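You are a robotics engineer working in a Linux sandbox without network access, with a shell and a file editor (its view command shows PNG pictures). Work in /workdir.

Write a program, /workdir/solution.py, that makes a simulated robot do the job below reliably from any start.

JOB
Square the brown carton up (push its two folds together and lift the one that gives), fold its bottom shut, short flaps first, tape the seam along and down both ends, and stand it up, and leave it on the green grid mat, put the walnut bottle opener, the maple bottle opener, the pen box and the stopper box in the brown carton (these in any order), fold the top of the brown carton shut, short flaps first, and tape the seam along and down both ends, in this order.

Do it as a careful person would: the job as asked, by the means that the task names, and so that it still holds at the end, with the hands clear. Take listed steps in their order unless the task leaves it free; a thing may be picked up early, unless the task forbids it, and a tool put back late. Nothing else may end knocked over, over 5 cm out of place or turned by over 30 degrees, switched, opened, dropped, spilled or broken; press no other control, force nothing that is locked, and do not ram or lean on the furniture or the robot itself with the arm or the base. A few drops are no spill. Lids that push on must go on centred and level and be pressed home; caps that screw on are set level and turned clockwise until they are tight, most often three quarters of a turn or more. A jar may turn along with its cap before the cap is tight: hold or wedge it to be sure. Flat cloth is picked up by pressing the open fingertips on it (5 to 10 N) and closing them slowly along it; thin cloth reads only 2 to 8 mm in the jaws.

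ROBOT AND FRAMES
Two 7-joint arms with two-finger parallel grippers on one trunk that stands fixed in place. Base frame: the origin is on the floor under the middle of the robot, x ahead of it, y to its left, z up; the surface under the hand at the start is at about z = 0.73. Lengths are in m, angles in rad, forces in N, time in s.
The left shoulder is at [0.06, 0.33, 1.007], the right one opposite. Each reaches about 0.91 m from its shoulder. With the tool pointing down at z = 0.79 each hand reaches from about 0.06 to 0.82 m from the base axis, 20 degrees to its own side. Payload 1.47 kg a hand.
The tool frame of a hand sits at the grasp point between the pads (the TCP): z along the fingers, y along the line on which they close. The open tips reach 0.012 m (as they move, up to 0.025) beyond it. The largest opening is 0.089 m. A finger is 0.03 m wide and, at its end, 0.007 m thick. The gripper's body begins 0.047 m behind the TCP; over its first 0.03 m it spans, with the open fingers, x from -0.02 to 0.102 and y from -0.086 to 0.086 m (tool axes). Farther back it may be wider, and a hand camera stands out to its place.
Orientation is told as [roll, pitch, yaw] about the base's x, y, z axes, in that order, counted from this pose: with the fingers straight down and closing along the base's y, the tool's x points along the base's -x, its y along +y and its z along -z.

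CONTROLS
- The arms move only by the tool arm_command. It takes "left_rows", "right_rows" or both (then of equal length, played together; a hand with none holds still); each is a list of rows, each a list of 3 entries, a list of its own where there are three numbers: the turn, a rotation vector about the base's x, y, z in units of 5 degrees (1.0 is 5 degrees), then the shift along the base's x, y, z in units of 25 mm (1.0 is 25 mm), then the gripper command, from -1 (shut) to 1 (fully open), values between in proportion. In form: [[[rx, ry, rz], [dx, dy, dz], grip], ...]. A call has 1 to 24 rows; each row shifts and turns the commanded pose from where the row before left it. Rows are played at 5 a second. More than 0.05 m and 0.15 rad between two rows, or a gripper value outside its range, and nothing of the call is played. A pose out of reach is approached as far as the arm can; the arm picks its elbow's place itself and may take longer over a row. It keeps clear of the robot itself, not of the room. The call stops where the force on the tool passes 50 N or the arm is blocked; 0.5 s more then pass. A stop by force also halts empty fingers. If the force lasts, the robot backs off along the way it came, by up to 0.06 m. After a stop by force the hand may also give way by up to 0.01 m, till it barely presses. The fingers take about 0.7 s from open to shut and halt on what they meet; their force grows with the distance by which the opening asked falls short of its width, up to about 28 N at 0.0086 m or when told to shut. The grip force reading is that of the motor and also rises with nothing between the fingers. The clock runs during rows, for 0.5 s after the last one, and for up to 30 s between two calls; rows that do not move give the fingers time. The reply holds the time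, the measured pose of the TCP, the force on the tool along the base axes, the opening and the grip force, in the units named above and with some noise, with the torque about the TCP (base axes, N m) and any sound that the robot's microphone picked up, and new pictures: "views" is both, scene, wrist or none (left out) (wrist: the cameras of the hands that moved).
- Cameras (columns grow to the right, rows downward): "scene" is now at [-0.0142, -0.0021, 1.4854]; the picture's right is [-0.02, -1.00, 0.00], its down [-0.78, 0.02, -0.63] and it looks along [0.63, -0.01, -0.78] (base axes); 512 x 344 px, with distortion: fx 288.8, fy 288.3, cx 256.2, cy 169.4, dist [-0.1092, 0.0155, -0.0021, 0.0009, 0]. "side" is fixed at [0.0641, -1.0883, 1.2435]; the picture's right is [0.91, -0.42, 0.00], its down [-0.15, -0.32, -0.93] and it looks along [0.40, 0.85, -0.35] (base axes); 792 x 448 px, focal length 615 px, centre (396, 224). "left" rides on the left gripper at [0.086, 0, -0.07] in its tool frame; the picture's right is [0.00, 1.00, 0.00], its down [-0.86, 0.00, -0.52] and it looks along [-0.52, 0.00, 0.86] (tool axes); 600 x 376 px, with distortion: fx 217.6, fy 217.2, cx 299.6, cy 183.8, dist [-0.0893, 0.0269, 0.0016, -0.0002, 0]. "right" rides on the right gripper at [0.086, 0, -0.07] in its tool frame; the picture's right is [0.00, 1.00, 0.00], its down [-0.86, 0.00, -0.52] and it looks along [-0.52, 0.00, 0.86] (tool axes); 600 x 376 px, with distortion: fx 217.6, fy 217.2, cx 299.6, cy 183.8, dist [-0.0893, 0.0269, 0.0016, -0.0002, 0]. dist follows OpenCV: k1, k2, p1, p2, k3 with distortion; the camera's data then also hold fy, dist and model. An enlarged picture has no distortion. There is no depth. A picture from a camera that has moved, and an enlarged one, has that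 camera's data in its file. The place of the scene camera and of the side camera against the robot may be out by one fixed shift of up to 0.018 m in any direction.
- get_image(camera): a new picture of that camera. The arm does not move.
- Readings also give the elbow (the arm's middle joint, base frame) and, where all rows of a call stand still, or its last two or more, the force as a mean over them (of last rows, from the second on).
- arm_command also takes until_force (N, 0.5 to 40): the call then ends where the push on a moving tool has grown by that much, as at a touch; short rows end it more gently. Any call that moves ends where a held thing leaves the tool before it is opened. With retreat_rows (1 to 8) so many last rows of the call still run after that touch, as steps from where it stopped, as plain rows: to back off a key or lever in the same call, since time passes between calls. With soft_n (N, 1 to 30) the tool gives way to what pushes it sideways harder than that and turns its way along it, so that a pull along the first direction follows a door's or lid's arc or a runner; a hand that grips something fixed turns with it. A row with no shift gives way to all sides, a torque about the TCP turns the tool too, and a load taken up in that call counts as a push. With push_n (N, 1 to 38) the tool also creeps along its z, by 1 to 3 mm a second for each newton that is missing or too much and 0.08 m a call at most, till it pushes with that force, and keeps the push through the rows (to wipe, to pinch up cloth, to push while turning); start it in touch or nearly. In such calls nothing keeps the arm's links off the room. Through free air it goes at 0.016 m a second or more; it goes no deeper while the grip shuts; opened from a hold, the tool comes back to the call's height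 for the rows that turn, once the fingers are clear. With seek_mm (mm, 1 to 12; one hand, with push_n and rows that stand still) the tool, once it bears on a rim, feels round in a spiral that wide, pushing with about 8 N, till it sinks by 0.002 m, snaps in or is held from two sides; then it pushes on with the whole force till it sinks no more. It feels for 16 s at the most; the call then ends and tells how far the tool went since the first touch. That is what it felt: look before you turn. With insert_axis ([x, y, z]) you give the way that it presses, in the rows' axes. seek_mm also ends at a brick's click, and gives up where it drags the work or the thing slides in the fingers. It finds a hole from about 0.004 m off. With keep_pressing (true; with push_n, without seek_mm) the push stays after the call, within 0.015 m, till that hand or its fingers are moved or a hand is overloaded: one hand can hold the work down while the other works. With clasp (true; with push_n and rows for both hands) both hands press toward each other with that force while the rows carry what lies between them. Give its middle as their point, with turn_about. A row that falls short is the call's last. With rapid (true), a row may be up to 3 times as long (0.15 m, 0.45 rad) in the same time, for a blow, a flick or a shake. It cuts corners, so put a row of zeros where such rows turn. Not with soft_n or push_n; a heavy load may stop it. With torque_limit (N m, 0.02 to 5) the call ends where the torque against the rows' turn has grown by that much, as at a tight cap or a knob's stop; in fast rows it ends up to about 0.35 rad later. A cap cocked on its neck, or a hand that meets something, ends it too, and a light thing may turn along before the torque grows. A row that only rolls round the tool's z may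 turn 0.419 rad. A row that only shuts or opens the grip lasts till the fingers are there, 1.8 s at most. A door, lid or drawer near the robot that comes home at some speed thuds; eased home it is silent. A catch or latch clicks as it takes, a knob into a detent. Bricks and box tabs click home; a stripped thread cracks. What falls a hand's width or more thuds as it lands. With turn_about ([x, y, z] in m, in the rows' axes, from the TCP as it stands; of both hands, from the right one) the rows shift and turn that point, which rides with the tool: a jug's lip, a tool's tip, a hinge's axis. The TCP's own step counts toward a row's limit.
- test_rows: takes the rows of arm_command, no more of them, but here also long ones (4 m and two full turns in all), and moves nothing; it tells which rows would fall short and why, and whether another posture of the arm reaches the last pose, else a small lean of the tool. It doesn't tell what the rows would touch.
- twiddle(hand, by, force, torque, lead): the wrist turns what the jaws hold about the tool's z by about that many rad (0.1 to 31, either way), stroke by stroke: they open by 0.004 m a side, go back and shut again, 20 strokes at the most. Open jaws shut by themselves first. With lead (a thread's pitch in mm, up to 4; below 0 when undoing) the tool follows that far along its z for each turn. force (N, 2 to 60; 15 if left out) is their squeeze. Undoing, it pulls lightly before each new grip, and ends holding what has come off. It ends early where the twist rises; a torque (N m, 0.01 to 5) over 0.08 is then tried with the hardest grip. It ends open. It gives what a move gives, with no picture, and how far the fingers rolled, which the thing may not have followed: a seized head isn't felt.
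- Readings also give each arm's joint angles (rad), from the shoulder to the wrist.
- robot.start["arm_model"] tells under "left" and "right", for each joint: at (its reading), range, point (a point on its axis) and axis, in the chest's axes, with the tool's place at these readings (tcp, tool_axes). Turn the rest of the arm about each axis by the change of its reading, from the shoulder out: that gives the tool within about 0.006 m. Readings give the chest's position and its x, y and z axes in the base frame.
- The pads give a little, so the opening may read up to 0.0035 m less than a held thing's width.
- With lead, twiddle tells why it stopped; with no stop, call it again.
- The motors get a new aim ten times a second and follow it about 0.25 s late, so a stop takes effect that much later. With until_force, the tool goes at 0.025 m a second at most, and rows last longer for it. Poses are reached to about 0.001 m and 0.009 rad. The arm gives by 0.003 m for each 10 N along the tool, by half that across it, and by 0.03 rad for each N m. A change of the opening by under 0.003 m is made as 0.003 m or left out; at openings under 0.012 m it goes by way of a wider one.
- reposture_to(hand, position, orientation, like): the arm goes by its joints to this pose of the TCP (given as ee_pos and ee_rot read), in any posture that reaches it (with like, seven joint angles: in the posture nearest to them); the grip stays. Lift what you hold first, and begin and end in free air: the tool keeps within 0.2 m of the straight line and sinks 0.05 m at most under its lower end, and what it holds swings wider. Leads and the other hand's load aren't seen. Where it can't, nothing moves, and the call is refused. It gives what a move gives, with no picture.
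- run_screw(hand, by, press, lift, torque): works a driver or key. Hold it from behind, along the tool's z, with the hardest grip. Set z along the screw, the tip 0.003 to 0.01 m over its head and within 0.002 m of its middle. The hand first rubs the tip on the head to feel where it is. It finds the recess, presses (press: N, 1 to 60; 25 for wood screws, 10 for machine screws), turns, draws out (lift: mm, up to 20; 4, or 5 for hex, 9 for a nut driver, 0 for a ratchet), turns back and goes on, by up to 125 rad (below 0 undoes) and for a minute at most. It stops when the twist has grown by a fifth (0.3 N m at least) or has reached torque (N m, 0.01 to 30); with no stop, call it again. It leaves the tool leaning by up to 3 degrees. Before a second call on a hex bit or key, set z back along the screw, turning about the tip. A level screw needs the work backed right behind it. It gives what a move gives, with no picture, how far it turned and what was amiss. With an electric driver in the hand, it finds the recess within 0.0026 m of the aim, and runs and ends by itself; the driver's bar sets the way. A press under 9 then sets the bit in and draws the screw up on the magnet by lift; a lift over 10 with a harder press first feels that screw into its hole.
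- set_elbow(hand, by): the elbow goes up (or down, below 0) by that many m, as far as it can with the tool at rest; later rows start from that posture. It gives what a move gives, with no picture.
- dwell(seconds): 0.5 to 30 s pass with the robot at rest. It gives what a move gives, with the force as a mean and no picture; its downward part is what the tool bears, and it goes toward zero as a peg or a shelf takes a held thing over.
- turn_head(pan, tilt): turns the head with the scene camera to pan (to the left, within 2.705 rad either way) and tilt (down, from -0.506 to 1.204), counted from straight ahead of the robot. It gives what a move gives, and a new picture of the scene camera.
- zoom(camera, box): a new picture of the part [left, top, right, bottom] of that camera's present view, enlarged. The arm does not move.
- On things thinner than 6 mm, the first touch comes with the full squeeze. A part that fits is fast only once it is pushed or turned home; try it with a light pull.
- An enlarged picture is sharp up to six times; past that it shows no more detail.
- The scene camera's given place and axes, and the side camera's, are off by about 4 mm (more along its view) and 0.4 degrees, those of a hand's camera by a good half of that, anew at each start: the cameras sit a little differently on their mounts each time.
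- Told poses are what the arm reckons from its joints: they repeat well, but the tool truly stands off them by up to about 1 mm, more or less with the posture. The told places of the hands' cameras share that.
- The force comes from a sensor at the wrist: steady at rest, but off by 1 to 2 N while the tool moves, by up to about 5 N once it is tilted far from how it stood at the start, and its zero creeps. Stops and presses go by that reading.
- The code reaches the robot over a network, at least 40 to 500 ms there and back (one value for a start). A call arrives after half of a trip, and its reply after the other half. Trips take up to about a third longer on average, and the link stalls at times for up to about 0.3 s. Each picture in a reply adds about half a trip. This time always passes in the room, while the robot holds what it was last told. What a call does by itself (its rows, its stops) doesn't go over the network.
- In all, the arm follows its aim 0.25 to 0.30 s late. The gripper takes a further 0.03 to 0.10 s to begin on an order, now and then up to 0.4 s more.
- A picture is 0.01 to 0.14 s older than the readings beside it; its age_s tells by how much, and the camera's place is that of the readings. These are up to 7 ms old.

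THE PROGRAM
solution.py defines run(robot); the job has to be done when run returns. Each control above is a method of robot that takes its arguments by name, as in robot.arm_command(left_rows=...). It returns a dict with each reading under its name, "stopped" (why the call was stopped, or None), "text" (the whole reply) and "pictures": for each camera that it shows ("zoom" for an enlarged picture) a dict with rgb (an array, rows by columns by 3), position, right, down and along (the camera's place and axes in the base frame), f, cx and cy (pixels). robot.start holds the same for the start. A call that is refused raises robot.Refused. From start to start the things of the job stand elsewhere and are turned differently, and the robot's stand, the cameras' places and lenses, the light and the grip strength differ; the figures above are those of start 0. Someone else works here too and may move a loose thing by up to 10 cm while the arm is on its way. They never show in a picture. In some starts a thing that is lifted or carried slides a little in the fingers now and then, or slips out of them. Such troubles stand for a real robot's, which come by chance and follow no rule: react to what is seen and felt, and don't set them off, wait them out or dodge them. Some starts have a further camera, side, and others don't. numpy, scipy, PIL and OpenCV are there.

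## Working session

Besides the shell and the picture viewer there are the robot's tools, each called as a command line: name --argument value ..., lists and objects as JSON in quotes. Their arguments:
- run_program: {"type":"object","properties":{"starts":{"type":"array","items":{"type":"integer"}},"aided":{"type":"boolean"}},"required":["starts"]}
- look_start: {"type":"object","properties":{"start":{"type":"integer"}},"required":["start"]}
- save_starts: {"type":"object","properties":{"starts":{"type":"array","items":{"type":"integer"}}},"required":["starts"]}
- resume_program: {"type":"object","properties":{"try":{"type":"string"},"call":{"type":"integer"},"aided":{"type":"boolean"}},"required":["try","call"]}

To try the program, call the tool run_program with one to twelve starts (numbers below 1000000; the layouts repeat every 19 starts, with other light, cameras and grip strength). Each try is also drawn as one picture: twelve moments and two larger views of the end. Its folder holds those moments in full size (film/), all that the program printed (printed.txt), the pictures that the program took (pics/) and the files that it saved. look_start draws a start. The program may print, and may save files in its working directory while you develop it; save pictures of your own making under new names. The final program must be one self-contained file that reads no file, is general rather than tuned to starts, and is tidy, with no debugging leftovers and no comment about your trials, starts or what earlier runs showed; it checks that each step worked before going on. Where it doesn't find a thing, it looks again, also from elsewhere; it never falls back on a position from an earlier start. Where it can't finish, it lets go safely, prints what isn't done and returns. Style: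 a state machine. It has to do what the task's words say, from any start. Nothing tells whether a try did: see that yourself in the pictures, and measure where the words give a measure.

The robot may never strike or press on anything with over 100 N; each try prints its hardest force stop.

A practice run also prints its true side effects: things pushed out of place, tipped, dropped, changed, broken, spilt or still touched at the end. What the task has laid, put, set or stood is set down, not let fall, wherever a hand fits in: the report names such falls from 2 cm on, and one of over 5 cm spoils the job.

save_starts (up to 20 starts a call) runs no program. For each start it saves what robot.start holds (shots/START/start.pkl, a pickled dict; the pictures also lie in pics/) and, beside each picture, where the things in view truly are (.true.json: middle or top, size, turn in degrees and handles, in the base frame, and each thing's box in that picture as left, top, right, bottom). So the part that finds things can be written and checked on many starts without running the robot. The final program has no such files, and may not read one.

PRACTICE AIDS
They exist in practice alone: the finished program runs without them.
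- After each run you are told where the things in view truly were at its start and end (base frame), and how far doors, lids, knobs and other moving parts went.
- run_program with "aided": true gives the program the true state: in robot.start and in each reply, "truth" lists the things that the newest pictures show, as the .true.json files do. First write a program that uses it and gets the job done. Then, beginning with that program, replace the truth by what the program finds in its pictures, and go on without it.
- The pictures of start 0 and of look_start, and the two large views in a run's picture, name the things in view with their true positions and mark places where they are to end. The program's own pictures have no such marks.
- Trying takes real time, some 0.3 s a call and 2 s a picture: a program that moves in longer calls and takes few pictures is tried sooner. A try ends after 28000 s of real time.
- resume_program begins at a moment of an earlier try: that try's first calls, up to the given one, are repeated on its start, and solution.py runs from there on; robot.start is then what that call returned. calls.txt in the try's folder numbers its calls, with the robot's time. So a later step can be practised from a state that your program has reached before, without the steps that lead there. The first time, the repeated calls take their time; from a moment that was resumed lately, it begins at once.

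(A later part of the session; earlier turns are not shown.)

```bash
cd /workdir && cat src/a_base.py src/b_things.py
```

```text
"""Squares, tapes, fills and closes a carton with two arms and a tape gun."""
import re
from collections import Counter, namedtuple
from contextlib import suppress
from itertools import product

import cv2
import numpy as np
from scipy import ndimage
from scipy.optimize import least_squares
from scipy.spatial.transform import Rotation

DEG = np.pi / 180
EX, EY, EZ = np.eye(3)
HANDS = ('left', 'right')
SIDE = {'left': 1, 'right': -1}
HAND_DOWN = np.diag([-1.0, 1.0, -1.0])
WIDEST = 0.089
FINGER_HALF = 0.015
WRIST, REACH = 0.247, 0.705
TABLE = 0.73

# The carton, between the middles of its boards.
HALF_LONG, HALF_WIDE, HALF_HIGH, FLAP, BOARD = 0.1118, 0.077, 0.048, 0.076, 0.0036
TOP, END = HALF_HIGH + BOARD / 2, HALF_LONG + BOARD / 2
ON_FLAPS = TABLE + FLAP + HALF_HIGH
WORK_YAW = 15
MAT = (0.3, 0.45)

# The tape gun in its own frame: x from the handle to the nose, z up as it lies.
GUN_HEIGHT = 0.029
GUN_GRASP = np.array([-0.0605, -0.017, 0.003])
GUN_ROLLER = np.array([0.141, -0.051, 0.0])
ROLLER_RADIUS = 0.012
TAIL = 0.043


class Trouble(Exception):
    """A step did not go as planned."""


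# ---------------------------------------------------------------- geometry

def vec(*numbers):
    return np.array(numbers, float)


def unit(v):
    return v / (np.linalg.norm(v, axis=-1, keepdims=True) + 1e-12)


def sin(degrees):
    return np.sin(degrees * DEG)


def cos(degrees):
    return np.cos(degrees * DEG)


def turn(axis, degrees):
    return Rotation.from_rotvec(np.asarray(axis, float) * degrees * DEG).as_matrix()


def turn_vector(rotation):
    return Rotation.from_matrix(rotation).as_rotvec()


def tool(along, camera):
    """The hand's axes, with its fingers along one direction and its camera toward another."""
    z = unit(along)
    x = unit(camera - z * (camera @ z))
    return np.column_stack([x, np.cross(z, x), z])


def leaning(camera, toward, degrees):
    """A hand that points down, with its wrist leaning toward a level direction."""
    return turn(unit(np.cross(EZ, toward)), degrees) @ tool(-EZ, camera)


def tip_reach(width):
    """How far the fingertips stand beyond the TCP at an opening."""
    return np.interp(width, [0, 0.03, 0.05, 0.07, WIDEST], [0.025, 0.025, 0.023, 0.019, 0.012])


class Place:
    """A level frame: where a thing is and how it is turned."""

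    def __init__(self, x, y, z, yaw, shear=90.0):
        self.point, self.yaw, self.shear = vec(x, y, z), yaw, shear
        self.axes = turn(EZ, yaw)
        self.ex, self.ey, _ = self.axes.T

    def at(self, x, y, z):
        return self.point + self.axes @ vec(x, y, z)

    def local(self, points):
        return (points - self.point) @ self.axes


# ---------------------------------------------------------------- motion

# Joint angles about which the arms work.
POSTURE = {
    'park': {'left': [-0.3, 0.0, 0.0, 2.1, 0.0, 1.0, -0.6], 'right': [0.3, 0.0, 0.0, 2.1, 0.0, 1.0, 0.6]},
    'lookout': {'left': [0.5, 0.0, -0.2, 1.9, 0.0, 1.2, -2.6], 'right': [-0.3, 0.1, 0.0, 1.8, 0.0, 1.3, 2.7]},
    'fold': {'left': [0.5, 0.6, 0.1, 1.6, 0.0, 0.9, 2.2], 'right': [0.0, 0.5, -0.2, 1.8, 0.1, 1.1, 1.4]},
    'upend': [-0.2, 0.5, 1.2, 2.4, 0.3, -0.8, -1.8],
    'pinch': {'left': [0.3, 0.6, 0.3, 1.3, 0.0, 0.9, 0.8], 'right': [0.0, 0.4, 0.0, 1.5, 0.0, 1.1, 0.0]},
    'gun': [-0.3, 0.3, 0.0, 1.8, 0.0, 0.9, 2.5],
    'tipped': [-0.7, 0.5, 0.1, 1.8, 0.5, 1.2, 2.2],
    'tape': [-0.3, 0.38, -0.2, 2.32, 0.05, -0.7, 1.3],
    'aside': [0.1, 0.12, -0.2, 1.23, 0.2, 1.76, -1.4],
    'fill': [-0.3, 0.2, 0.0, 1.8, 0.0, 1.1, 0.0],
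    'clasp': {'left': [0.6, 0.3, -0.3, 2.3, 1.9, 1.1, -2.5], 'right': [-0.6, 0.9, 0.4, 1.4, 0.6, 1.5, -2.2]},
}
PARK = {'left': vec(0.36, 0.52, 1.12), 'right': vec(0.36, -0.56, 1.12)}
ASIDE = vec(0.55, 0.33, 1.2)
LOOKOUT = {'left': vec(0.45, 0.05, 1.06), 'right': vec(0.48, -0.52, 1.06)}


class Chain:
    """The kinematics of one arm, used to pick postures that keep clear of the joints' limits."""

    def __init__(self, model, chest, chest_axes):
        self.zero = np.array(model['at'])
        self.low, self.high = np.array(model['range']).T
        self.points = chest + np.array(model['point']) @ chest_axes
        self.axes = np.array(model['axis']) @ chest_axes
        self.tcp = chest + np.array(model['tcp']) @ chest_axes
        self.tool = (np.array(model['tool_axes']) @ chest_axes).T

    def forward(self, joints):
        turns = Rotation.from_rotvec(self.axes * (joints - self.zero)[:, None]).as_matrix()
        rotation, shift, points, axes = np.eye(3), np.zeros(3), [], []
        for point, axis, turned in zip(self.points, self.axes, turns):
            points.append(rotation @ point + shift)
            axes.append(rotation @ axis)
            shift, rotation = shift + rotation @ (point - turned @ point), rotation @ turned
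        tcp = rotation @ self.tcp + shift
        jacobian = np.vstack([np.cross(axes, tcp - points).T, 0.3 * np.array(axes).T])
        return tcp, rotation @ self.tool, jacobian, points

    def room(self, joints):
        return np.minimum(joints - self.low, self.high - joints).min()

    def solve(self, point, axes, seed, ease=True):
        """The joint angles near the seed that reach a pose, eased off their limits; None if there are none."""
        joints = np.clip(seed, self.low, self.high)
        for count in range(0 if ease else 15, 60):
            tcp, rotation, jacobian, _ = self.forward(joints)
            error = np.r_[point - tcp, 0.3 * turn_vector(axes @ rotation.T)]
            if count >= 15 and np.linalg.norm(error) < 3e-4:
                return joints
            away = 2 * (np.clip(joints, self.low + 0.2, self.high - 0.2) - joints) * (count < 15)
            if ease and count >= 15:
                jacobian = jacobian * (np.abs(joints - np.clip(joints, self.low + 0.03, self.high - 0.03)) == 0)
            inverse = jacobian.T @ np.linalg.inv(jacobian @ jacobian.T + 1e-4 * np.eye(6))
            step = inverse @ (error - jacobian @ away) + away
            joints = np.clip(joints + step * min(1, 0.3 / (np.abs(step).max() + 1e-9)), self.low, self.high)
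        return None


class Aim:
    """A waypoint of a hand; what is left out stays as it is."""

    def __init__(self, point=None, axes=None, width=None, rows=1):
        self.point, self.axes, self.width, self.rows = point, axes, width, rows


class Arms:
    """Keeps the commanded poses of the hands and turns waypoints into rows."""

    def __init__(self, robot):
        self.robot = robot
        self.reading = robot.start
        chest = np.array(robot.start['chest position']), np.array(robot.start['chest axes'])
        self.chain = {hand: Chain(robot.start['arm_model'][hand], *chest) for hand in HANDS}
        self.point, self.axes, self.loads = {}, {}, {}
        self.sounds = ''
        self.opening = {hand: self.width(hand) for hand in HANDS}
        for hand in HANDS:
            self.sync(hand)

    def pose(self, hand):
        turned = Rotation.from_euler('xyz', self.reading[hand + '_ee_rot']).as_matrix()
        return np.array(self.reading[hand + '_ee_pos']), turned @ HAND_DOWN

    def force(self, hand):
        return np.array(self.reading[hand + '_ft_force'])

    def width(self, hand):
        return self.reading[hand + '_gripper_width']

    def joints(self, hand):
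        return np.array(self.reading[hand + '_joint angles'])

    def spare_reach(self, hand, aim):
        """How much farther from the shoulder the wrist could be in a pose."""
        return REACH - np.linalg.norm(aim.point - WRIST * aim.axes[:, 2] - self.chain[hand].points[1])

    def reachable(self, hand, aim):
        """A pose, drawn back toward the robot where the arm is too short for it."""
        return Aim(aim.point - 1.2 * max(0.0, 0.02 - self.spare_reach(hand, aim)) * EX, aim.axes, aim.width)

    def balls(self, camera):
        """Balls (x, y, z, radius) that cover those parts of the arms that a camera may see."""
        balls = []
        for hand in HANDS:
            point, axes = self.pose(hand)
            half, tip = self.width(hand) / 2, tip_reach(self.width(hand))
            parts = [(x, side * (half + y), z, radius) for side in (1, -1) for x in (-0.009, 0.009) for y, z, radius in
                     ((0.003, tip - 0.005, 0.01), (0.004, tip - 0.017, 0.011), (0.008, tip - 0.032, 0.015),
                      (0.018, -0.035, 0.02), (0.02, -0.055, 0.025))]
            if camera != hand:
                parts += [(0, 0, z, 0.06) for z in (-0.095, -0.13, -0.17, -0.21)] + [(0.085, 0, -0.09, 0.04)]
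                joints = self.chain[hand].forward(self.joints(hand))[3]
                balls += [(*centre, 0.075) for first, last in zip(joints, joints[1:]) for centre in np.linspace(first, last, 7)]
            balls += [(*(point + axes @ part[:3]), part[3]) for part in parts]
        return np.array(balls)

    def heard(self, sound):
        """Whether a sound was picked up since this was last asked."""
        sounds, self.sounds = self.sounds, ''
        return sound in sounds

    def sync(self, hand):
        self.point[hand], self.axes[hand] = self.pose(hand)

    def _rows(self, paths, step, swing):
        """Cuts the paths into rows; each row comes with the state that it ends in."""
        state = {hand: (self.point[hand], self.axes[hand], self.opening[hand]) for hand in paths}
        rows = {hand: [] for hand in paths}
        for index in range(max(map(len, paths.values()))):
            legs, count = {}, 1
            for hand, path in paths.items():
                aim = path[index] if index < len(path) else Aim()
                point, axes, width = state[hand]
                shift = np.zeros(3) if aim.point is None else aim.point - point
                twist = np.zeros(3) if aim.axes is None else turn_vector(aim.axes @ axes.T)
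                legs[hand] = shift, twist, width if aim.width is None else aim.width
                length = max(np.linalg.norm(shift) / step, np.linalg.norm(twist) / swing)
                count = max(count, aim.rows, int(np.ceil(length - 1e-6)))
            for hand, (shift, twist, width) in legs.items():
                grip = float(np.clip(2 * width / WIDEST - 1, -1, 1))
                row = [(twist / count / (5 * DEG)).tolist(), (shift / count / 0.025).tolist(), grip]
                for _ in range(count):
                    point, axes, _ = state[hand]
                    state[hand] = point + shift / count, turn(twist, 1 / count / DEG) @ axes, width
                    rows[hand].append((row, state[hand]))
        return rows

    def move(self, step=0.04, swing=0.12, rest=0, touch=None, **paths):
        """Runs each named hand through its waypoints. Tells whether a touch ended the move."""
        paths = {hand: list(path) for hand, path in paths.items()}
        if rest:
            longest = max(map(len, paths.values()))
            for path in paths.values():
                path += [Aim()] * (longest - len(path)) + [Aim(rows=rest)]
        rows = self._rows(paths, step, swing)
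        options = {} if touch is None else {'until_force': touch}
        for first in range(0, max(map(len, rows.values())), 24):
            part = {hand: rows[hand][first:first + 24] for hand in rows}
            self.reading = self.robot.arm_command(**{hand + '_rows': [row for row, _ in part[hand]] for hand in part}, **options)
            self.sounds += ' '.join(re.findall('^heard.*', self.reading['text'], re.MULTILINE))
            for hand in part:
                self.point[hand], self.axes[hand], self.opening[hand] = part[hand][-1][1]
            why = self.reading['stopped']
            if why:
                for hand in HANDS:
                    self.sync(hand)
            self.check_loads()
            if why:
                if 'left the tool' in why:
                    reached = first + int(re.search(r'\d+', why).group()) - 1
                    return self.move(step, swing, 0, touch,
                                     **{hand: [Aim(*state) for _, state in rows[hand][reached:]] for hand in rows})
                if touch is None:
                    raise Trouble(why)
                return True
            for hand in part:
                self._check_arrival(hand)
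        return False

    def check_loads(self):
        for hand, (name, width) in list(self.loads.items()):
            if self.width(hand) < width / 2:
                del self.loads[hand]
                raise Trouble(f'the {name} slipped out of the {hand} hand')

    def _check_arrival(self, hand):
        slack = 0.005 + 0.0008 * np.linalg.norm(self.force(hand))
        miss = np.linalg.norm(self.pose(hand)[0] - self.point[hand])
        if miss > slack:
            self.sync(hand)
            if miss > 0.03:
                raise Trouble(f'the {hand} hand fell short by {miss:.3f} m')

    def go(self, hand, *path, **options):
        return self.move(**{hand: path}, **options)

    def shift(self, hand, by, **options):
        return self.go(hand, Aim(self.point[hand] + by), **options)

    def grasp(self, hand, name, least, most):
        """Shuts the fingers on a thing of a known width, which from then on is watched for slipping out."""
        self.go(hand, Aim(width=0, rows=5))
        if not least < self.width(hand) < most:
            raise Trouble(f'the {hand} hand did not get hold of the {name}')
        self.loads[hand] = name, self.width(hand)

    def release(self, hand, width):
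        self.loads.pop(hand, None)
        self.go(hand, Aim(width=width, rows=4))

    def approach(self, newtons=6, **paths):
        """A slow move on which nothing ought to be met."""
        if self.move(step=0.005, swing=0.05, touch=newtons, **paths):
            raise Trouble('a hand met something on its way')

    def wind(self, hand, aim, **options):
        """Goes straight to a pose in free air, rolling the wrist the way round that keeps it off its limit."""
        point, axes, chain = self.point[hand], self.axes[hand], self.chain[hand]
        normal = np.cross(axes[:, 2], aim.axes[:, 2])
        tilt = np.arctan2(np.linalg.norm(normal), axes[:, 2] @ aim.axes[:, 2]) / DEG
        normal = unit(normal)
        roll = turn_vector((turn(normal, tilt) @ axes).T @ aim.axes)[2] / DEG

        def path(degrees):
            return [Aim(point + (aim.point - point) * k, turn(normal, tilt * k) @ axes @ turn(EZ, degrees * k), aim.width)
                    for k in np.linspace(0, 1, int(abs(degrees) / 25) + 2)[1:]]

        def room(waypoints):
            joints = self.joints(hand)
            for waypoint in waypoints:
                joints = chain.solve(waypoint.point, waypoint.axes, joints, ease=False)
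                if joints is None:
                    return -1.0
            return chain.high[6] - abs(joints[6])

        short, long = path(roll), path(roll - np.copysign(360, roll))
        self.go(hand, *(short if room(short) >= min(0.3, room(long)) else long), **options)

    def swing_to(self, hand, point, axes, like, splits=3):
        """Goes by the joints to a pose in free air, in a posture like the given one; in parts, if it would swing wide."""
        chain, start = self.chain[hand], self.joints(hand)
        solved = chain.solve(point, axes, np.array(like))
        goal = np.array(like) if solved is None else solved
        way = np.array([chain.forward(joints)[0] for joints in np.linspace(start, goal, 9)])
        sag = way[[0, -1], 2].min() - way[:, 2].min()
        bow = np.linalg.norm(way - np.linspace(way[0], way[-1], 9), axis=1).max()
        if not splits or solved is None or (sag < 0.025 and bow < 0.2):
            angles = Rotation.from_matrix(axes @ HAND_DOWN).as_euler('xyz')
            try:
                self.reading = self.robot.reposture_to(
                    hand=hand, position=point.tolist(), orientation=angles.tolist(), like=goal.tolist())
            except self.robot.Refused:
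                if not splits:
                    raise
            else:
                self.sync(hand)
                self.check_loads()
                if self.reading['stopped']:
                    raise Trouble(f"a change of posture was stopped: {self.reading['stopped']}")
                return
        between = (start + goal) / 2
        between += np.linalg.pinv(chain.forward(between)[2][:3]) @ ((sag + 0.03) * EZ)
        self.swing_to(hand, *chain.forward(between)[:2], between, splits - 1)
        self.swing_to(hand, point, axes, goal, splits - 1)

    def park(self, *hands):
        for hand in hands:
            self.swing_to(hand, PARK[hand], tool(-EZ, EX), POSTURE['park'][hand])

    def press(self, hand, way, newtons, free, stiffness, most):
        """Creeps along a direction till the push over the free reading is as asked. Returns the way gone."""
        gone = 0.0
        for _ in range(14):
            lack = newtons + (self.force(hand) - free) @ way
            if -0.4 * newtons < lack < 0.2 * newtons:
                return gone
            step = np.clip(lack / stiffness, -0.004, 0.004)
            gone += step
            if gone > most:
                break
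            self.shift(hand, step * way, rest=2)
        raise Trouble(f'the {hand} hand found nothing to press on')


# ---------------------------------------------------------------- the things

FLAT, FLAT_SHEAR = (0.246, 0.372), 2
OPEN, SHORTS_IN, HALF_SHUT, SHUT = (0, 0, 0, 0), (10, 50, 10, 50), (35, 52, 35, 52), (90, 90, 90, 90)
GUN = 'tape gun'
GUN_HOLD = tool(-EZ, -EX)
UPRIGHT, TIPPED = (0, 0), 40
HANDLE = 0.131, 0.021, -0.0875, -0.017

# A good's size; its berth in the carton; where along it and at what pitch it is held; the hand's roll in the berth.
Good = namedtuple('Good', 'size berth offset pitch roll')
GOODS = {
    'maple bottle opener': Good((0.128, 0.048, 0.022), (-0.016, -0.04), -0.011, 25, 10),
    'stopper box': Good((0.095, 0.044, 0.038), (0.035, 0.053), 0.014, 0, -18),
    'walnut bottle opener': Good((0.128, 0.048, 0.022), (-0.016, -0.04), -0.011, 25, 10),
    'pen box': Good((0.15, 0.04, 0.026), (-0.016, -0.025), 0.0, 25, 10),
}
BERTH_YAW = 7
OPENER_SIDE = [(-0.064, 0.009), (-0.055, 0.0165), (0.025, 0.024), (0.048, 0.024), (0.059, 0.019), (0.064, 0.01)]

# A colour is a stroke of some radius in the plane of log(red / green) and log(green / blue); the table is at zero.
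COLOURS = {
    'table': ((0.0, 0.0), (0.0, 0.0), 0.17),
    'mat': ((-0.42, 0.14), (-0.8, 0.2), 0.25),
    'carton': ((0.19, 0.29), (0.45, 0.9), 0.18),
    GUN: ((0.42, 0.85), (1.0, 0.14), 0.42),
    'handle': ((0.55, 0.12), (1.15, 0.15), 0.24),
    'maple bottle opener': ((0.03, 0.2), (0.1, 0.26), 0.11),
    'walnut bottle opener': ((0.2, 0.11), (0.3, 0.18), 0.12),
    'pen box': ((-0.22, -0.35), (-0.55, -0.65), 0.27),
    'stopper box': ((0.56, 0.07), (0.9, 0.1), 0.3),
}


# A shape is a list of convex bodies, each given by its corners.

def rectangle(long, wide, x=0.0, y=0.0):
    return [(x + i * long / 2, y + j * wide / 2) for i, j in ((1, 1), (-1, 1), (-1, -1), (1, -1))]


def prism(place, outline, low, high):
    flat = np.array(outline) @ place.axes.T[:2] + place.point * (1, 1, 0)
    return np.vstack([flat + low * EZ, flat + high * EZ])


def mat_shape(place):
    return [prism(place, rectangle(*MAT), TABLE, TABLE + 0.0005)]


def good_shape(name, place):
    long, wide, high = GOODS[name].size
    outline = [(x, side * y) for x, y in OPENER_SIDE for side in (1, -1)] if 'opener' in name else rectangle(long, wide)
    return [prism(place, outline, TABLE, TABLE + high)]


def gun_shape(place):
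    roll = [(0.036 + 0.054 * cos(angle), 0.009 + 0.054 * sin(angle)) for angle in range(0, 360, 15)]
    middle = TABLE + GUN_HEIGHT
    return [prism(place, roll, middle - 0.024, middle + 0.024),
            prism(place, rectangle(*HANDLE), middle - 0.013, middle + 0.013)]


def carton_shape(middle, axes, shear, flaps):
    """The carton's walls and its eight flaps. The near, left, far and right upper ones are folded in by some angles."""
    inner = np.array(rectangle(-0.15, -0.22))[[0, 3, 2, 1]] @ [[sin(shear), -cos(shear), 0], EY]
    walls, bodies = [], []
    for first, last, high, angle in zip(inner, np.roll(inner, -1, axis=0), (0.048, 0.044) * 2, flaps):
        along = unit(last - first)
        inward = vec(along[1], -along[0], 0)
        board = np.array([first, last, last - BOARD * inward, first - BOARD * inward])
        walls += [board + high * EZ, board - high * EZ]
        board = board + 0.003 * np.outer([1, -1, -1, 1], along)
        for hinge, way in ((high, cos(angle) * EZ + sin(angle) * inward), (-high, -EZ)):
            bodies.append(np.vstack([board, board + FLAP * way]) + hinge * EZ)
    return [middle + body @ axes.T for body in (np.vstack(walls), *bodies)]


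def lying_shape(place):
    """The carton on one of its long walls; its place is under the middle of that wall."""
    middle = place.at(0, -0.075 * cos(place.shear), BOARD + 0.075 * sin(place.shear))
    return carton_shape(middle, np.column_stack([EZ, place.ey, -place.ex]), place.shear, OPEN)


def standing_shape(place, flaps):
    """The carton on its lower flaps, or on its bottom if it stands too low for that."""
    shape = carton_shape(place.point, place.axes, place.shear, flaps)
    return shape if place.point[2] > TABLE + 2 * HALF_HIGH else shape[:1] + shape[1::2]


def clearance(place, size, points):
    """The least level distance of some points from a rectangle."""
    over = np.abs(place.local(points)[:, :2]) - np.array(size) / 2
    return (np.linalg.norm(np.maximum(over, 0), axis=1) + np.minimum(over.max(axis=1), 0)).min()


def apart(first, second):
    """How far two places of a thing are apart, a turn counted by the way that its ends go; the ends are alike."""
    return np.linalg.norm((first.point - second.point)[:2]) + 0.08 * abs(sin(first.yaw - second.yaw))


def gun_moved(first, second):
    return max(np.linalg.norm(first.at(x, 0, 0) - second.at(x, 0, 0)) for x in (-0.08, 0.08)) > 0.03


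def gun_grip(gun, pitch, roll):
    """A hand round the gun's handle, with its wrist leaning toward the nose and toward the gun's right."""
    axes = gun.axes @ turn(EX, roll) @ turn(EY, pitch) @ GUN_HOLD
    return Aim(gun.at(*GUN_GRASP) - 0.02 * abs(sin(roll)) * axes[:, 2], axes)


def footprint(shape):
    """Points close together all round the foot of a shape."""
    feet = [np.float32(body[:, :2]) for body in shape]
    hulls = [np.pad(cv2.convexHull(foot)[:, 0], ((0, 0), (0, 1))) for foot in feet]
    return np.vstack([np.linspace(first, last, 2 + int(np.linalg.norm(last - first) / 0.01))
                      for hull in hulls for first, last in zip(hull, np.roll(hull, 1, axis=0))])
```

```bash
cd /workdir && cat src/c_eyes.py
```

```text
# ---------------------------------------------------------------- seeing

Sighting = namedtuple('Sighting', 'place form score')


class View:
    """A picture with its camera. A fault is the camera's shift and turn off its told pose, in its own axes."""

    def __init__(self, camera, picture, balls, white=None):
        self.camera, self.picture = camera, picture
        self.told = np.array(picture['position']), np.array([picture[key] for key in ('right', 'down', 'along')]).T
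        self.lens = np.array([[picture['f'], 0, picture['cx']], [0, picture.get('fy', picture['f']), picture['cy']], [0, 0, 1]])
        self.dist = np.zeros(5) if picture.get('dist') is None else np.array(picture['dist'], float)
        self.correct(np.zeros(6))
        light = np.log(cv2.GaussianBlur(picture['rgb'].astype(np.float32), (0, 0), 0.7) + 6)
        self.tint = light[..., :2] - light[..., 1:]
        self.free = self._free_of(balls)
        self.white = self._table_tint(light[..., 1]) if white is None else white
        self.maps = {}

    def correct(self, fault):
        eye, axes = self.told
        self.eye, self.axes = eye + axes @ fault[:3], axes @ Rotation.from_rotvec(fault[3:]).as_matrix()

    def _free_of(self, balls):
        """One where no part of the arms is in the picture."""
        height, width = self.tint.shape[:2]
        grid = np.stack(np.meshgrid(np.arange(2.0, width, 4), np.arange(2.0, height, 4)), -1)
        flat = cv2.undistortPoints(grid.reshape(-1, 1, 2), self.lens, self.dist).reshape(grid.shape)
        rays = unit(np.dstack([flat, np.ones(grid.shape[:2])])) @ self.axes.T
        centres = balls[:, :3] - self.eye
        near = np.sqrt(np.maximum((centres ** 2).sum(1) - balls[:, 3] ** 2, 0))
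        free = ~((rays @ centres.T > near) & (near > 0)).any(axis=2)
        return cv2.resize(free.astype(np.float32), (width, height), interpolation=cv2.INTER_NEAREST)

    def _table_tint(self, light):
        points = vec(*product(np.arange(0.4, 0.75, 0.008), np.arange(-0.6, 0.35, 0.008), [TABLE]))
        red, blue, light, free = (self.read(image, points) for image in (*cv2.split(self.tint), light, self.free))
        plain = (free > 0.99) & (np.abs(red) < 0.17) & (np.abs(blue) < 0.22)
        if plain.sum() < 50:
            raise Trouble('the table is not in sight')
        plain &= light >= np.percentile(light[plain], 30)
        return vec(np.median(red[plain]), np.median(blue[plain]))

    def pixels(self, points):
        x, y, z = np.moveaxis((points - self.eye) @ self.axes, -1, 0)
        x, y = np.clip([x, y] / np.maximum(z, 1e-3), -3, 3)
        k1, k2, p1, p2, k3 = self.dist
        r2 = x * x + y * y
        gain = 1 + r2 * (k1 + r2 * (k2 + r2 * k3))
        bent = [x * gain + 2 * p1 * x * y + p2 * (r2 + 2 * x * x), y * gain + p1 * (r2 + 2 * y * y) + 2 * p2 * x * y]
        return np.stack(bent, -1) * self.lens.diagonal()[:2] + self.lens[:2, 2]

    def read(self, image, points):
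        columns, rows = np.moveaxis(self.pixels(points) - 0.5, -1, 0)
        return ndimage.map_coordinates(image, [rows, columns], order=1)

    def likeness(self, colour):
        """A map that is 1 where the picture has the colour, -1 where it has not, and 0 where it does not tell."""
        if colour not in self.maps:
            first, last, radius = map(np.array, COLOURS[colour])
            stroke, off = last - first, self.tint - self.white - first
            off = off - np.clip(off @ stroke / (stroke @ stroke + 1e-9), 0, 1)[..., None] * stroke
            like = np.clip(2.5 * (1 - np.linalg.norm(off, axis=2) / radius), -1, 1) * self.free
            self.maps[colour] = (like - self.likeness('table')) / 2 if colour == 'mat' else like
        return self.maps[colour]

    def rim(self, shape, spacing):
        """Points of a shape's outline as seen from here, as weights of its corners, with their outward normals."""
        corners = np.vstack(shape)
        pick, rays = np.eye(len(corners)), corners - self.eye
        weights, normals, cones = [], [], []
        for body in np.split(np.arange(len(corners)), np.cumsum([len(body) for body in shape])[:-1]):
            flat = rays[body] @ tool(rays[body].mean(0), vec(0.6, 0.8, 0))
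            hull = body[cv2.convexHull(np.float32(flat[:, :2] / flat[:, 2:]), returnPoints=False).ravel()]
            cones.append(unit(np.cross(rays[np.roll(hull, -1)], rays[hull])))
            for first, last, normal in zip(hull, np.roll(hull, -1), cones[-1]):
                count = int(np.linalg.norm(corners[last] - corners[first]) / spacing + 0.7)
                for share in (np.arange(count) + 0.5) / max(count, 1):
                    weights.append((1 - share) * pick[first] + share * pick[last])
                    normals.append(normal)
        weights, normals = np.array(weights), np.array(normals)
        beyond = weights @ rays + 0.0007 * normals
        bare = np.all([(beyond @ cone.T).max(axis=1) > 0 for cone in cones], axis=0)
        return weights[bare], normals[bare]

    def edges(self, shape, colour, reach):
        """The planes through the camera in which a colour ends near a shape's outline, and how many were looked for."""
        weights, normals = self.rim(shape, 0.005)
        points = weights @ np.vstack(shape)
        offsets = np.arange(-reach - 0.003, reach + 0.00301, 0.0005)
        across = points[:, None] + offsets[:, None] * normals[:, None]
        sums = np.cumsum(self.read(self.likeness(colour), across), axis=1)
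        steps = (2 * sums[:, 6:-6] - sums[:, :-12] - sums[:, 12:]) / 6
        offsets = offsets[6:-6] + 0.00025
        best = np.argmax(steps - 0.3 * np.abs(offsets) / reach, axis=1)
        in_sight = self.read(self.free, across).min(axis=1) > 0.5
        found = in_sight & (steps[np.arange(len(best)), best] > (1.25 if colour == 'mat' else 0.9))
        rays = unit(self._halfway(points + offsets[best, None] * normals, normals) - self.eye)
        planes = unit(normals - rays * (normals * rays).sum(1, keepdims=True)) @ self.axes
        return weights[found], planes[found], in_sight.sum()

    def _halfway(self, points, normals):
        """Moves points that are near an edge to where the colours of its two sides are mixed evenly."""
        half = 3 * np.linalg.norm(points - self.eye, axis=1, keepdims=True) / self.lens[0, 0] * normals
        across = points[:, None] + np.linspace(-1, 1, 13)[:, None] * half[:, None]
        rgb = np.dstack([self.read(plane, across) for plane in cv2.split(self.picture['rgb'].astype(np.float32))])
        rgb -= rgb[:, -2:].mean(1, keepdims=True)
        inner = rgb[:, :2].mean(1, keepdims=True)
        share = np.clip((rgb * inner).sum(2) / ((inner ** 2).sum(2) + 1), 0, 1).mean(1, keepdims=True)
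        return points + (2 * share - 1) * 13 / 12 * half

    def misses(self, shape, edges):
        weights, planes, _ = edges
        return ((weights @ np.vstack(shape) - self.eye) @ self.axes * planes).sum(1)

    def search(self, model, colour, guesses, span):
        """The best of some guesses at a model's numbers, each tried all over a span of x and y, the first two."""
        like, best = self.likeness(colour), (-np.inf, None)
        shifts = vec(*product(np.arange(-span[0], span[0], 0.005), np.arange(-span[1], span[1], 0.005), [0]))
        if len(guesses) > 1:
            probes = model(guesses[0])[0].mean(0) + np.pad(rectangle(0.03, 0.03) + [(0, 0)], ((0, 0), (0, 1)))
            shifts = shifts[self.read(like, probes + shifts[:, None]).max(axis=1) > -0.3]
        for guess in guesses if len(shifts) else ():
            shape = model(guess)
            weights, normals = self.rim(shape, np.ptp(np.vstack(shape), axis=0).max() / 12)
            points = weights @ np.vstack(shape) + shifts[:, None]
            scores = (self.read(like, points - 0.005 * normals) - self.read(like, points + 0.006 * normals)).mean(1)
            if scores.max() > best[0]:
                best = scores.max(), guess + np.pad(shifts[scores.argmax(), :2], (0, len(guess) - 2))
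        return best[1]

    def fit(self, model, colour, start, spread):
        """Refines a model's numbers. Also tells what share of its outline in sight agrees, and what share is in sight."""
        numbers = start
        for reach in (0.012, 0.008, 0.004):
            edges = self.edges(model(numbers), colour, reach)
            numbers = settle(lambda trial: self.misses(model(trial), edges) / (reach / 4), numbers, start, spread)
        agreed = (np.abs(self.misses(model(numbers), edges)) < 0.002).sum()
        return numbers, agreed / max(edges[2], 1), edges[2] / len(self.rim(model(numbers), 0.005)[0])


def settle(misses, numbers, start, spread):
    """The numbers that make the misses least, outliers aside, and stay within about a spread of the start."""
    def terms(scaled):
        miss = misses(start + scaled * spread)
        return np.r_[np.sign(miss) * np.sqrt(np.log1p(miss ** 2)), scaled]

    return start + least_squares(terms, (numbers - start) / spread, method='lm', max_nfev=30 * len(start)).x * spread


class Eyes:
    """Finds the things by laying their shapes over the pictures."""

    def __init__(self, robot, arms):
        self.robot, self.arms = robot, arms
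        self.faults = {camera: np.zeros(6) for camera in ('scene', *HANDS)}
        self.white = {}
        self.scene = None

    def view(self, camera, picture):
        view = View(camera, picture, self.arms.balls(camera), self.white.get(camera))
        self.white[camera] = view.white
        view.correct(self.faults[camera])
        return view

    def glance(self, hand):
        return self.view(hand, self.robot.get_image(camera=hand)['pictures'][hand])

    def face_table(self):
        self.scene = self.view('scene', self.robot.turn_head(pan=-0.12, tilt=0.88)['pictures']['scene'])

    def zoom(self, corners, margin):
        """An enlarged picture of the scene round some corners."""
        around = np.vstack([corners + vec(x, y, 0) for x, y in rectangle(2 * margin, 2 * margin)])
        pixels = np.clip(self.scene.pixels(around), 0, self.scene.free.shape[::-1])
        box = [*np.floor(pixels.min(0)), *np.ceil(pixels.max(0))]
        return self.view('scene', self.robot.zoom(camera='scene', box=[int(side) for side in box])['pictures']['zoom'])

    def calibrate(self, views):
        """Finds the mat, and the faults of the cameras with which all views agree on its outline."""
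        def model(numbers):
            return mat_shape(Place(*numbers[:2], TABLE, numbers[2]))

        def posed(numbers):
            self.faults = dict(zip(self.faults, numbers[3:].reshape(3, 6)))
            for view in views:
                view.correct(self.faults[view.camera])
            return model(numbers)

        def misses(numbers):
            shape = posed(numbers)
            return np.concatenate([view.misses(shape, marks) for view, marks in zip(views, edges)])

        def guess(view, near, span):
            return view.search(model, 'mat', [near], (span, span))

        rough = guess(self.scene, vec(0.56, -0.16, 0), 0.2)
        views = views + [self.zoom(model(rough)[0], 0.03)]
        own = [view.fit(model, 'mat', guess(view, rough, 0.04), vec(0.01, 0.01, 1))[0] for view in views]
        edges = [view.edges(model(numbers), 'mat', 0.006) for view, numbers in zip(views, own)]
        numbers = start = np.r_[np.median(own[:-1], axis=0), np.zeros(18)]
        spread = np.r_[0.02, 0.02, 2, [0.012] * 3, [0.004] * 3, ([0.002] * 3 + [0.003] * 3) * 2]
        for scale in (0.01, 0.002, 0.001):
            numbers = settle(lambda trial: misses(trial) / scale, numbers, start, spread)
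            edges = [view.edges(posed(numbers), 'mat', 0.004) for view in views]
        if (np.abs(misses(numbers)) < 0.002).sum() < 150:
            raise Trouble('the mat was not found')
        self.scene.correct(self.faults['scene'])
        return Place(*numbers[:2], TABLE, numbers[2])

    def locate(self, view, shape_at, colour, guesses, span, spread):
        """The place of a shape in a view, or None. Its numbers are x, y, yaw and whatever else the shape takes."""
        def model(numbers):
            return shape_at(Place(numbers[0], numbers[1], TABLE, numbers[2]), *numbers[3:])

        numbers = view.search(model, colour, guesses, span)
        if numbers is None:
            return None
        numbers, agreed, in_sight = view.fit(model, colour, numbers, vec(0.02, 0.02, *spread))
        return Sighting(Place(*numbers[:2], TABLE, numbers[2]), numbers[3:], agreed * min(1, in_sight / 0.5))

    def views(self, shape, margin, camera):
        """Views of a shape, one after the other: beginning with a hand's, or ending with one if 'any' hand is free."""
        if camera in HANDS:
            yield self.glance(camera)
            self.arms.shift(camera, 0.04 * (EZ - EX))
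            yield self.glance(camera)
        corners = np.vstack(shape)
        yield from (self.zoom(corners, wider) for wider in (margin, margin + 0.1))
        if camera == 'any':
            hand = 'left' if corners[:, 1].mean() > -0.3 else 'right'
            self.arms.swing_to(hand, LOOKOUT[hand], HAND_DOWN, POSTURE['lookout'][hand])
            view = self.glance(hand)
            self.arms.park(hand)
            yield view

    def seek(self, name, views, guess, span, turns, shape_at, colour, forms=((),), spread=()):
        """Looks in one view after the other till a thing is found, in the one of its forms that fits best."""
        for view in views:
            sightings = [self.locate(view, shape_at, colour, [vec(*guess.point[:2], guess.yaw + by, *form) for by in turns],
                                     span, (8, *spread)) for form in forms]
            best = max(filter(None, sightings), key=lambda sighting: sighting.score, default=None)
            if best and best.score > 0.55:
                return best
        raise Trouble(f'the {name} was not found')

    def good(self, name, guess, span=(0.12, 0.12), camera='scene'):
        turns = range(0, 360, 9) if 'opener' in name else range(-90, 90, 6)
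        views = self.views(good_shape(name, guess), max(span) - 0.03, camera)
        return self.seek(name, views, guess, span, turns, lambda place: good_shape(name, place), name).place

    def gun(self, guess, span=(0.12, 0.12), camera='scene'):
        views = self.views(gun_shape(guess), max(span) - 0.06, camera)
        place = self.seek(GUN, views, guess, span, range(-180, 180, 6), gun_shape, GUN).place
        return Place(*place.point[:2], TABLE + GUN_HEIGHT, place.yaw)

    def gun_in_hand(self):
        """Where the handle shows the right hand to be on the gun: x, y and z, then its pitch and yaw."""
        point, axes = self.arms.pose('right')
        handle = prism(Place(0, 0, 0, 0), rectangle(*HANDLE), -0.0105, 0.0115)

        def model(numbers):
            hold = turn(EZ, numbers[4]) @ turn(EY, numbers[3]) @ GUN_HOLD
            return [point + (handle - numbers[:3]) @ hold @ axes.T]

        for _ in range(2):
            view = self.glance('right')
            fits = [view.fit(model, 'handle', vec(*GUN_GRASP, pitch, 0), vec(0.004, 0.003, 0.004, 8, 3)) for pitch in (0, -8)]
            numbers, agreed, _ = max(fits, key=lambda fit: fit[1])
            if agreed > 0.6:
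                return numbers
        raise Trouble('the tape gun is not in the fingers as it should be')

    def tape_shares(self, box, hand):
        """How much of the nearer half of the seam, and of the top of the end wall under a hand, has tape on it."""
        view, side = self.glance(hand), SIDE[hand]
        seam = [box.at(0, side * along, TOP) for along in np.linspace(0, 0.1, 21)]
        wall = [box.at(0, side * END, TOP - down) for down in np.linspace(0.01, 0.03, 11)]
        warmth = cv2.GaussianBlur(view.tint.sum(2), (0, 0), 1)
        shares = []
        for line in (seam, wall):
            across = view.read(warmth, np.array(line)[:, None] + np.outer([-0.045, -0.008, 0.008, 0.045], box.ex))
            shares.append(np.mean(across[:, 1:3].min(axis=1) - across[:, ::3].mean(axis=1) > 0.15))
        return shares

    def lying_carton(self, guess, camera='scene'):
        """The carton on a long wall. The more it is thought to be open, the freer is its shear."""
        def shape_at(place, shear):
            return lying_shape(Place(*place.point, place.yaw, shear))

        views = self.views(lying_shape(guess), 0.08, camera)
        place, form, _ = self.seek('lying carton', views, guess, (0.16, 0.16), range(-45, 46, 3), shape_at, 'carton',
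                                   [[guess.shear]], [np.clip(guess.shear - FLAT_SHEAR, 0.01, 15)])
        return Place(*place.point, place.yaw, max(form[0], FLAT_SHEAR))

    def any_carton(self, guess):
        """The unfolded carton, whether it lies or stands on its flaps."""
        def shape_at(place, shear, stands):
            if stands > 0.5:
                return standing_shape(Place(*place.point[:2], ON_FLAPS, place.yaw, shear), OPEN)
            return lying_shape(Place(*place.point, place.yaw, max(shear, 1)))

        forms = [(FLAT_SHEAR, 0), (15, 0), (30, 0), (60, 0), (90, 0), (60, 1), (90, 1)]
        place, (shear, stands), _ = self.seek('carton', self.views(mat_shape(guess), 0.08, 'any'), guess, (0.2, 0.25),
                                              range(-48, 49, 6), shape_at, 'carton', forms, [15, 0.001])
        return Place(*place.point[:2], ON_FLAPS if stands > 0.5 else TABLE, place.yaw, max(shear, FLAT_SHEAR))

    def standing_carton(self, guess, *flaps, camera='scene'):
        """The standing carton, and the angles of its upper flaps, which are about like one of the given sets."""
        def shape_at(place, shear, *angles):
            return standing_shape(Place(*place.point[:2], guess.point[2], place.yaw, shear), angles)

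        views = self.views(standing_shape(guess, flaps[0]), 0.03, camera)
        place, form, _ = self.seek('standing carton', views, guess, (0.12, 0.12), range(-24, 25, 4), shape_at, 'carton',
                                   [(guess.shear, *angles) for angles in flaps], [3 + abs(90 - guess.shear) / 3, 8, 8, 8, 8])
        return Place(*place.point[:2], guess.point[2], place.yaw, form[0]), form[1:]
```

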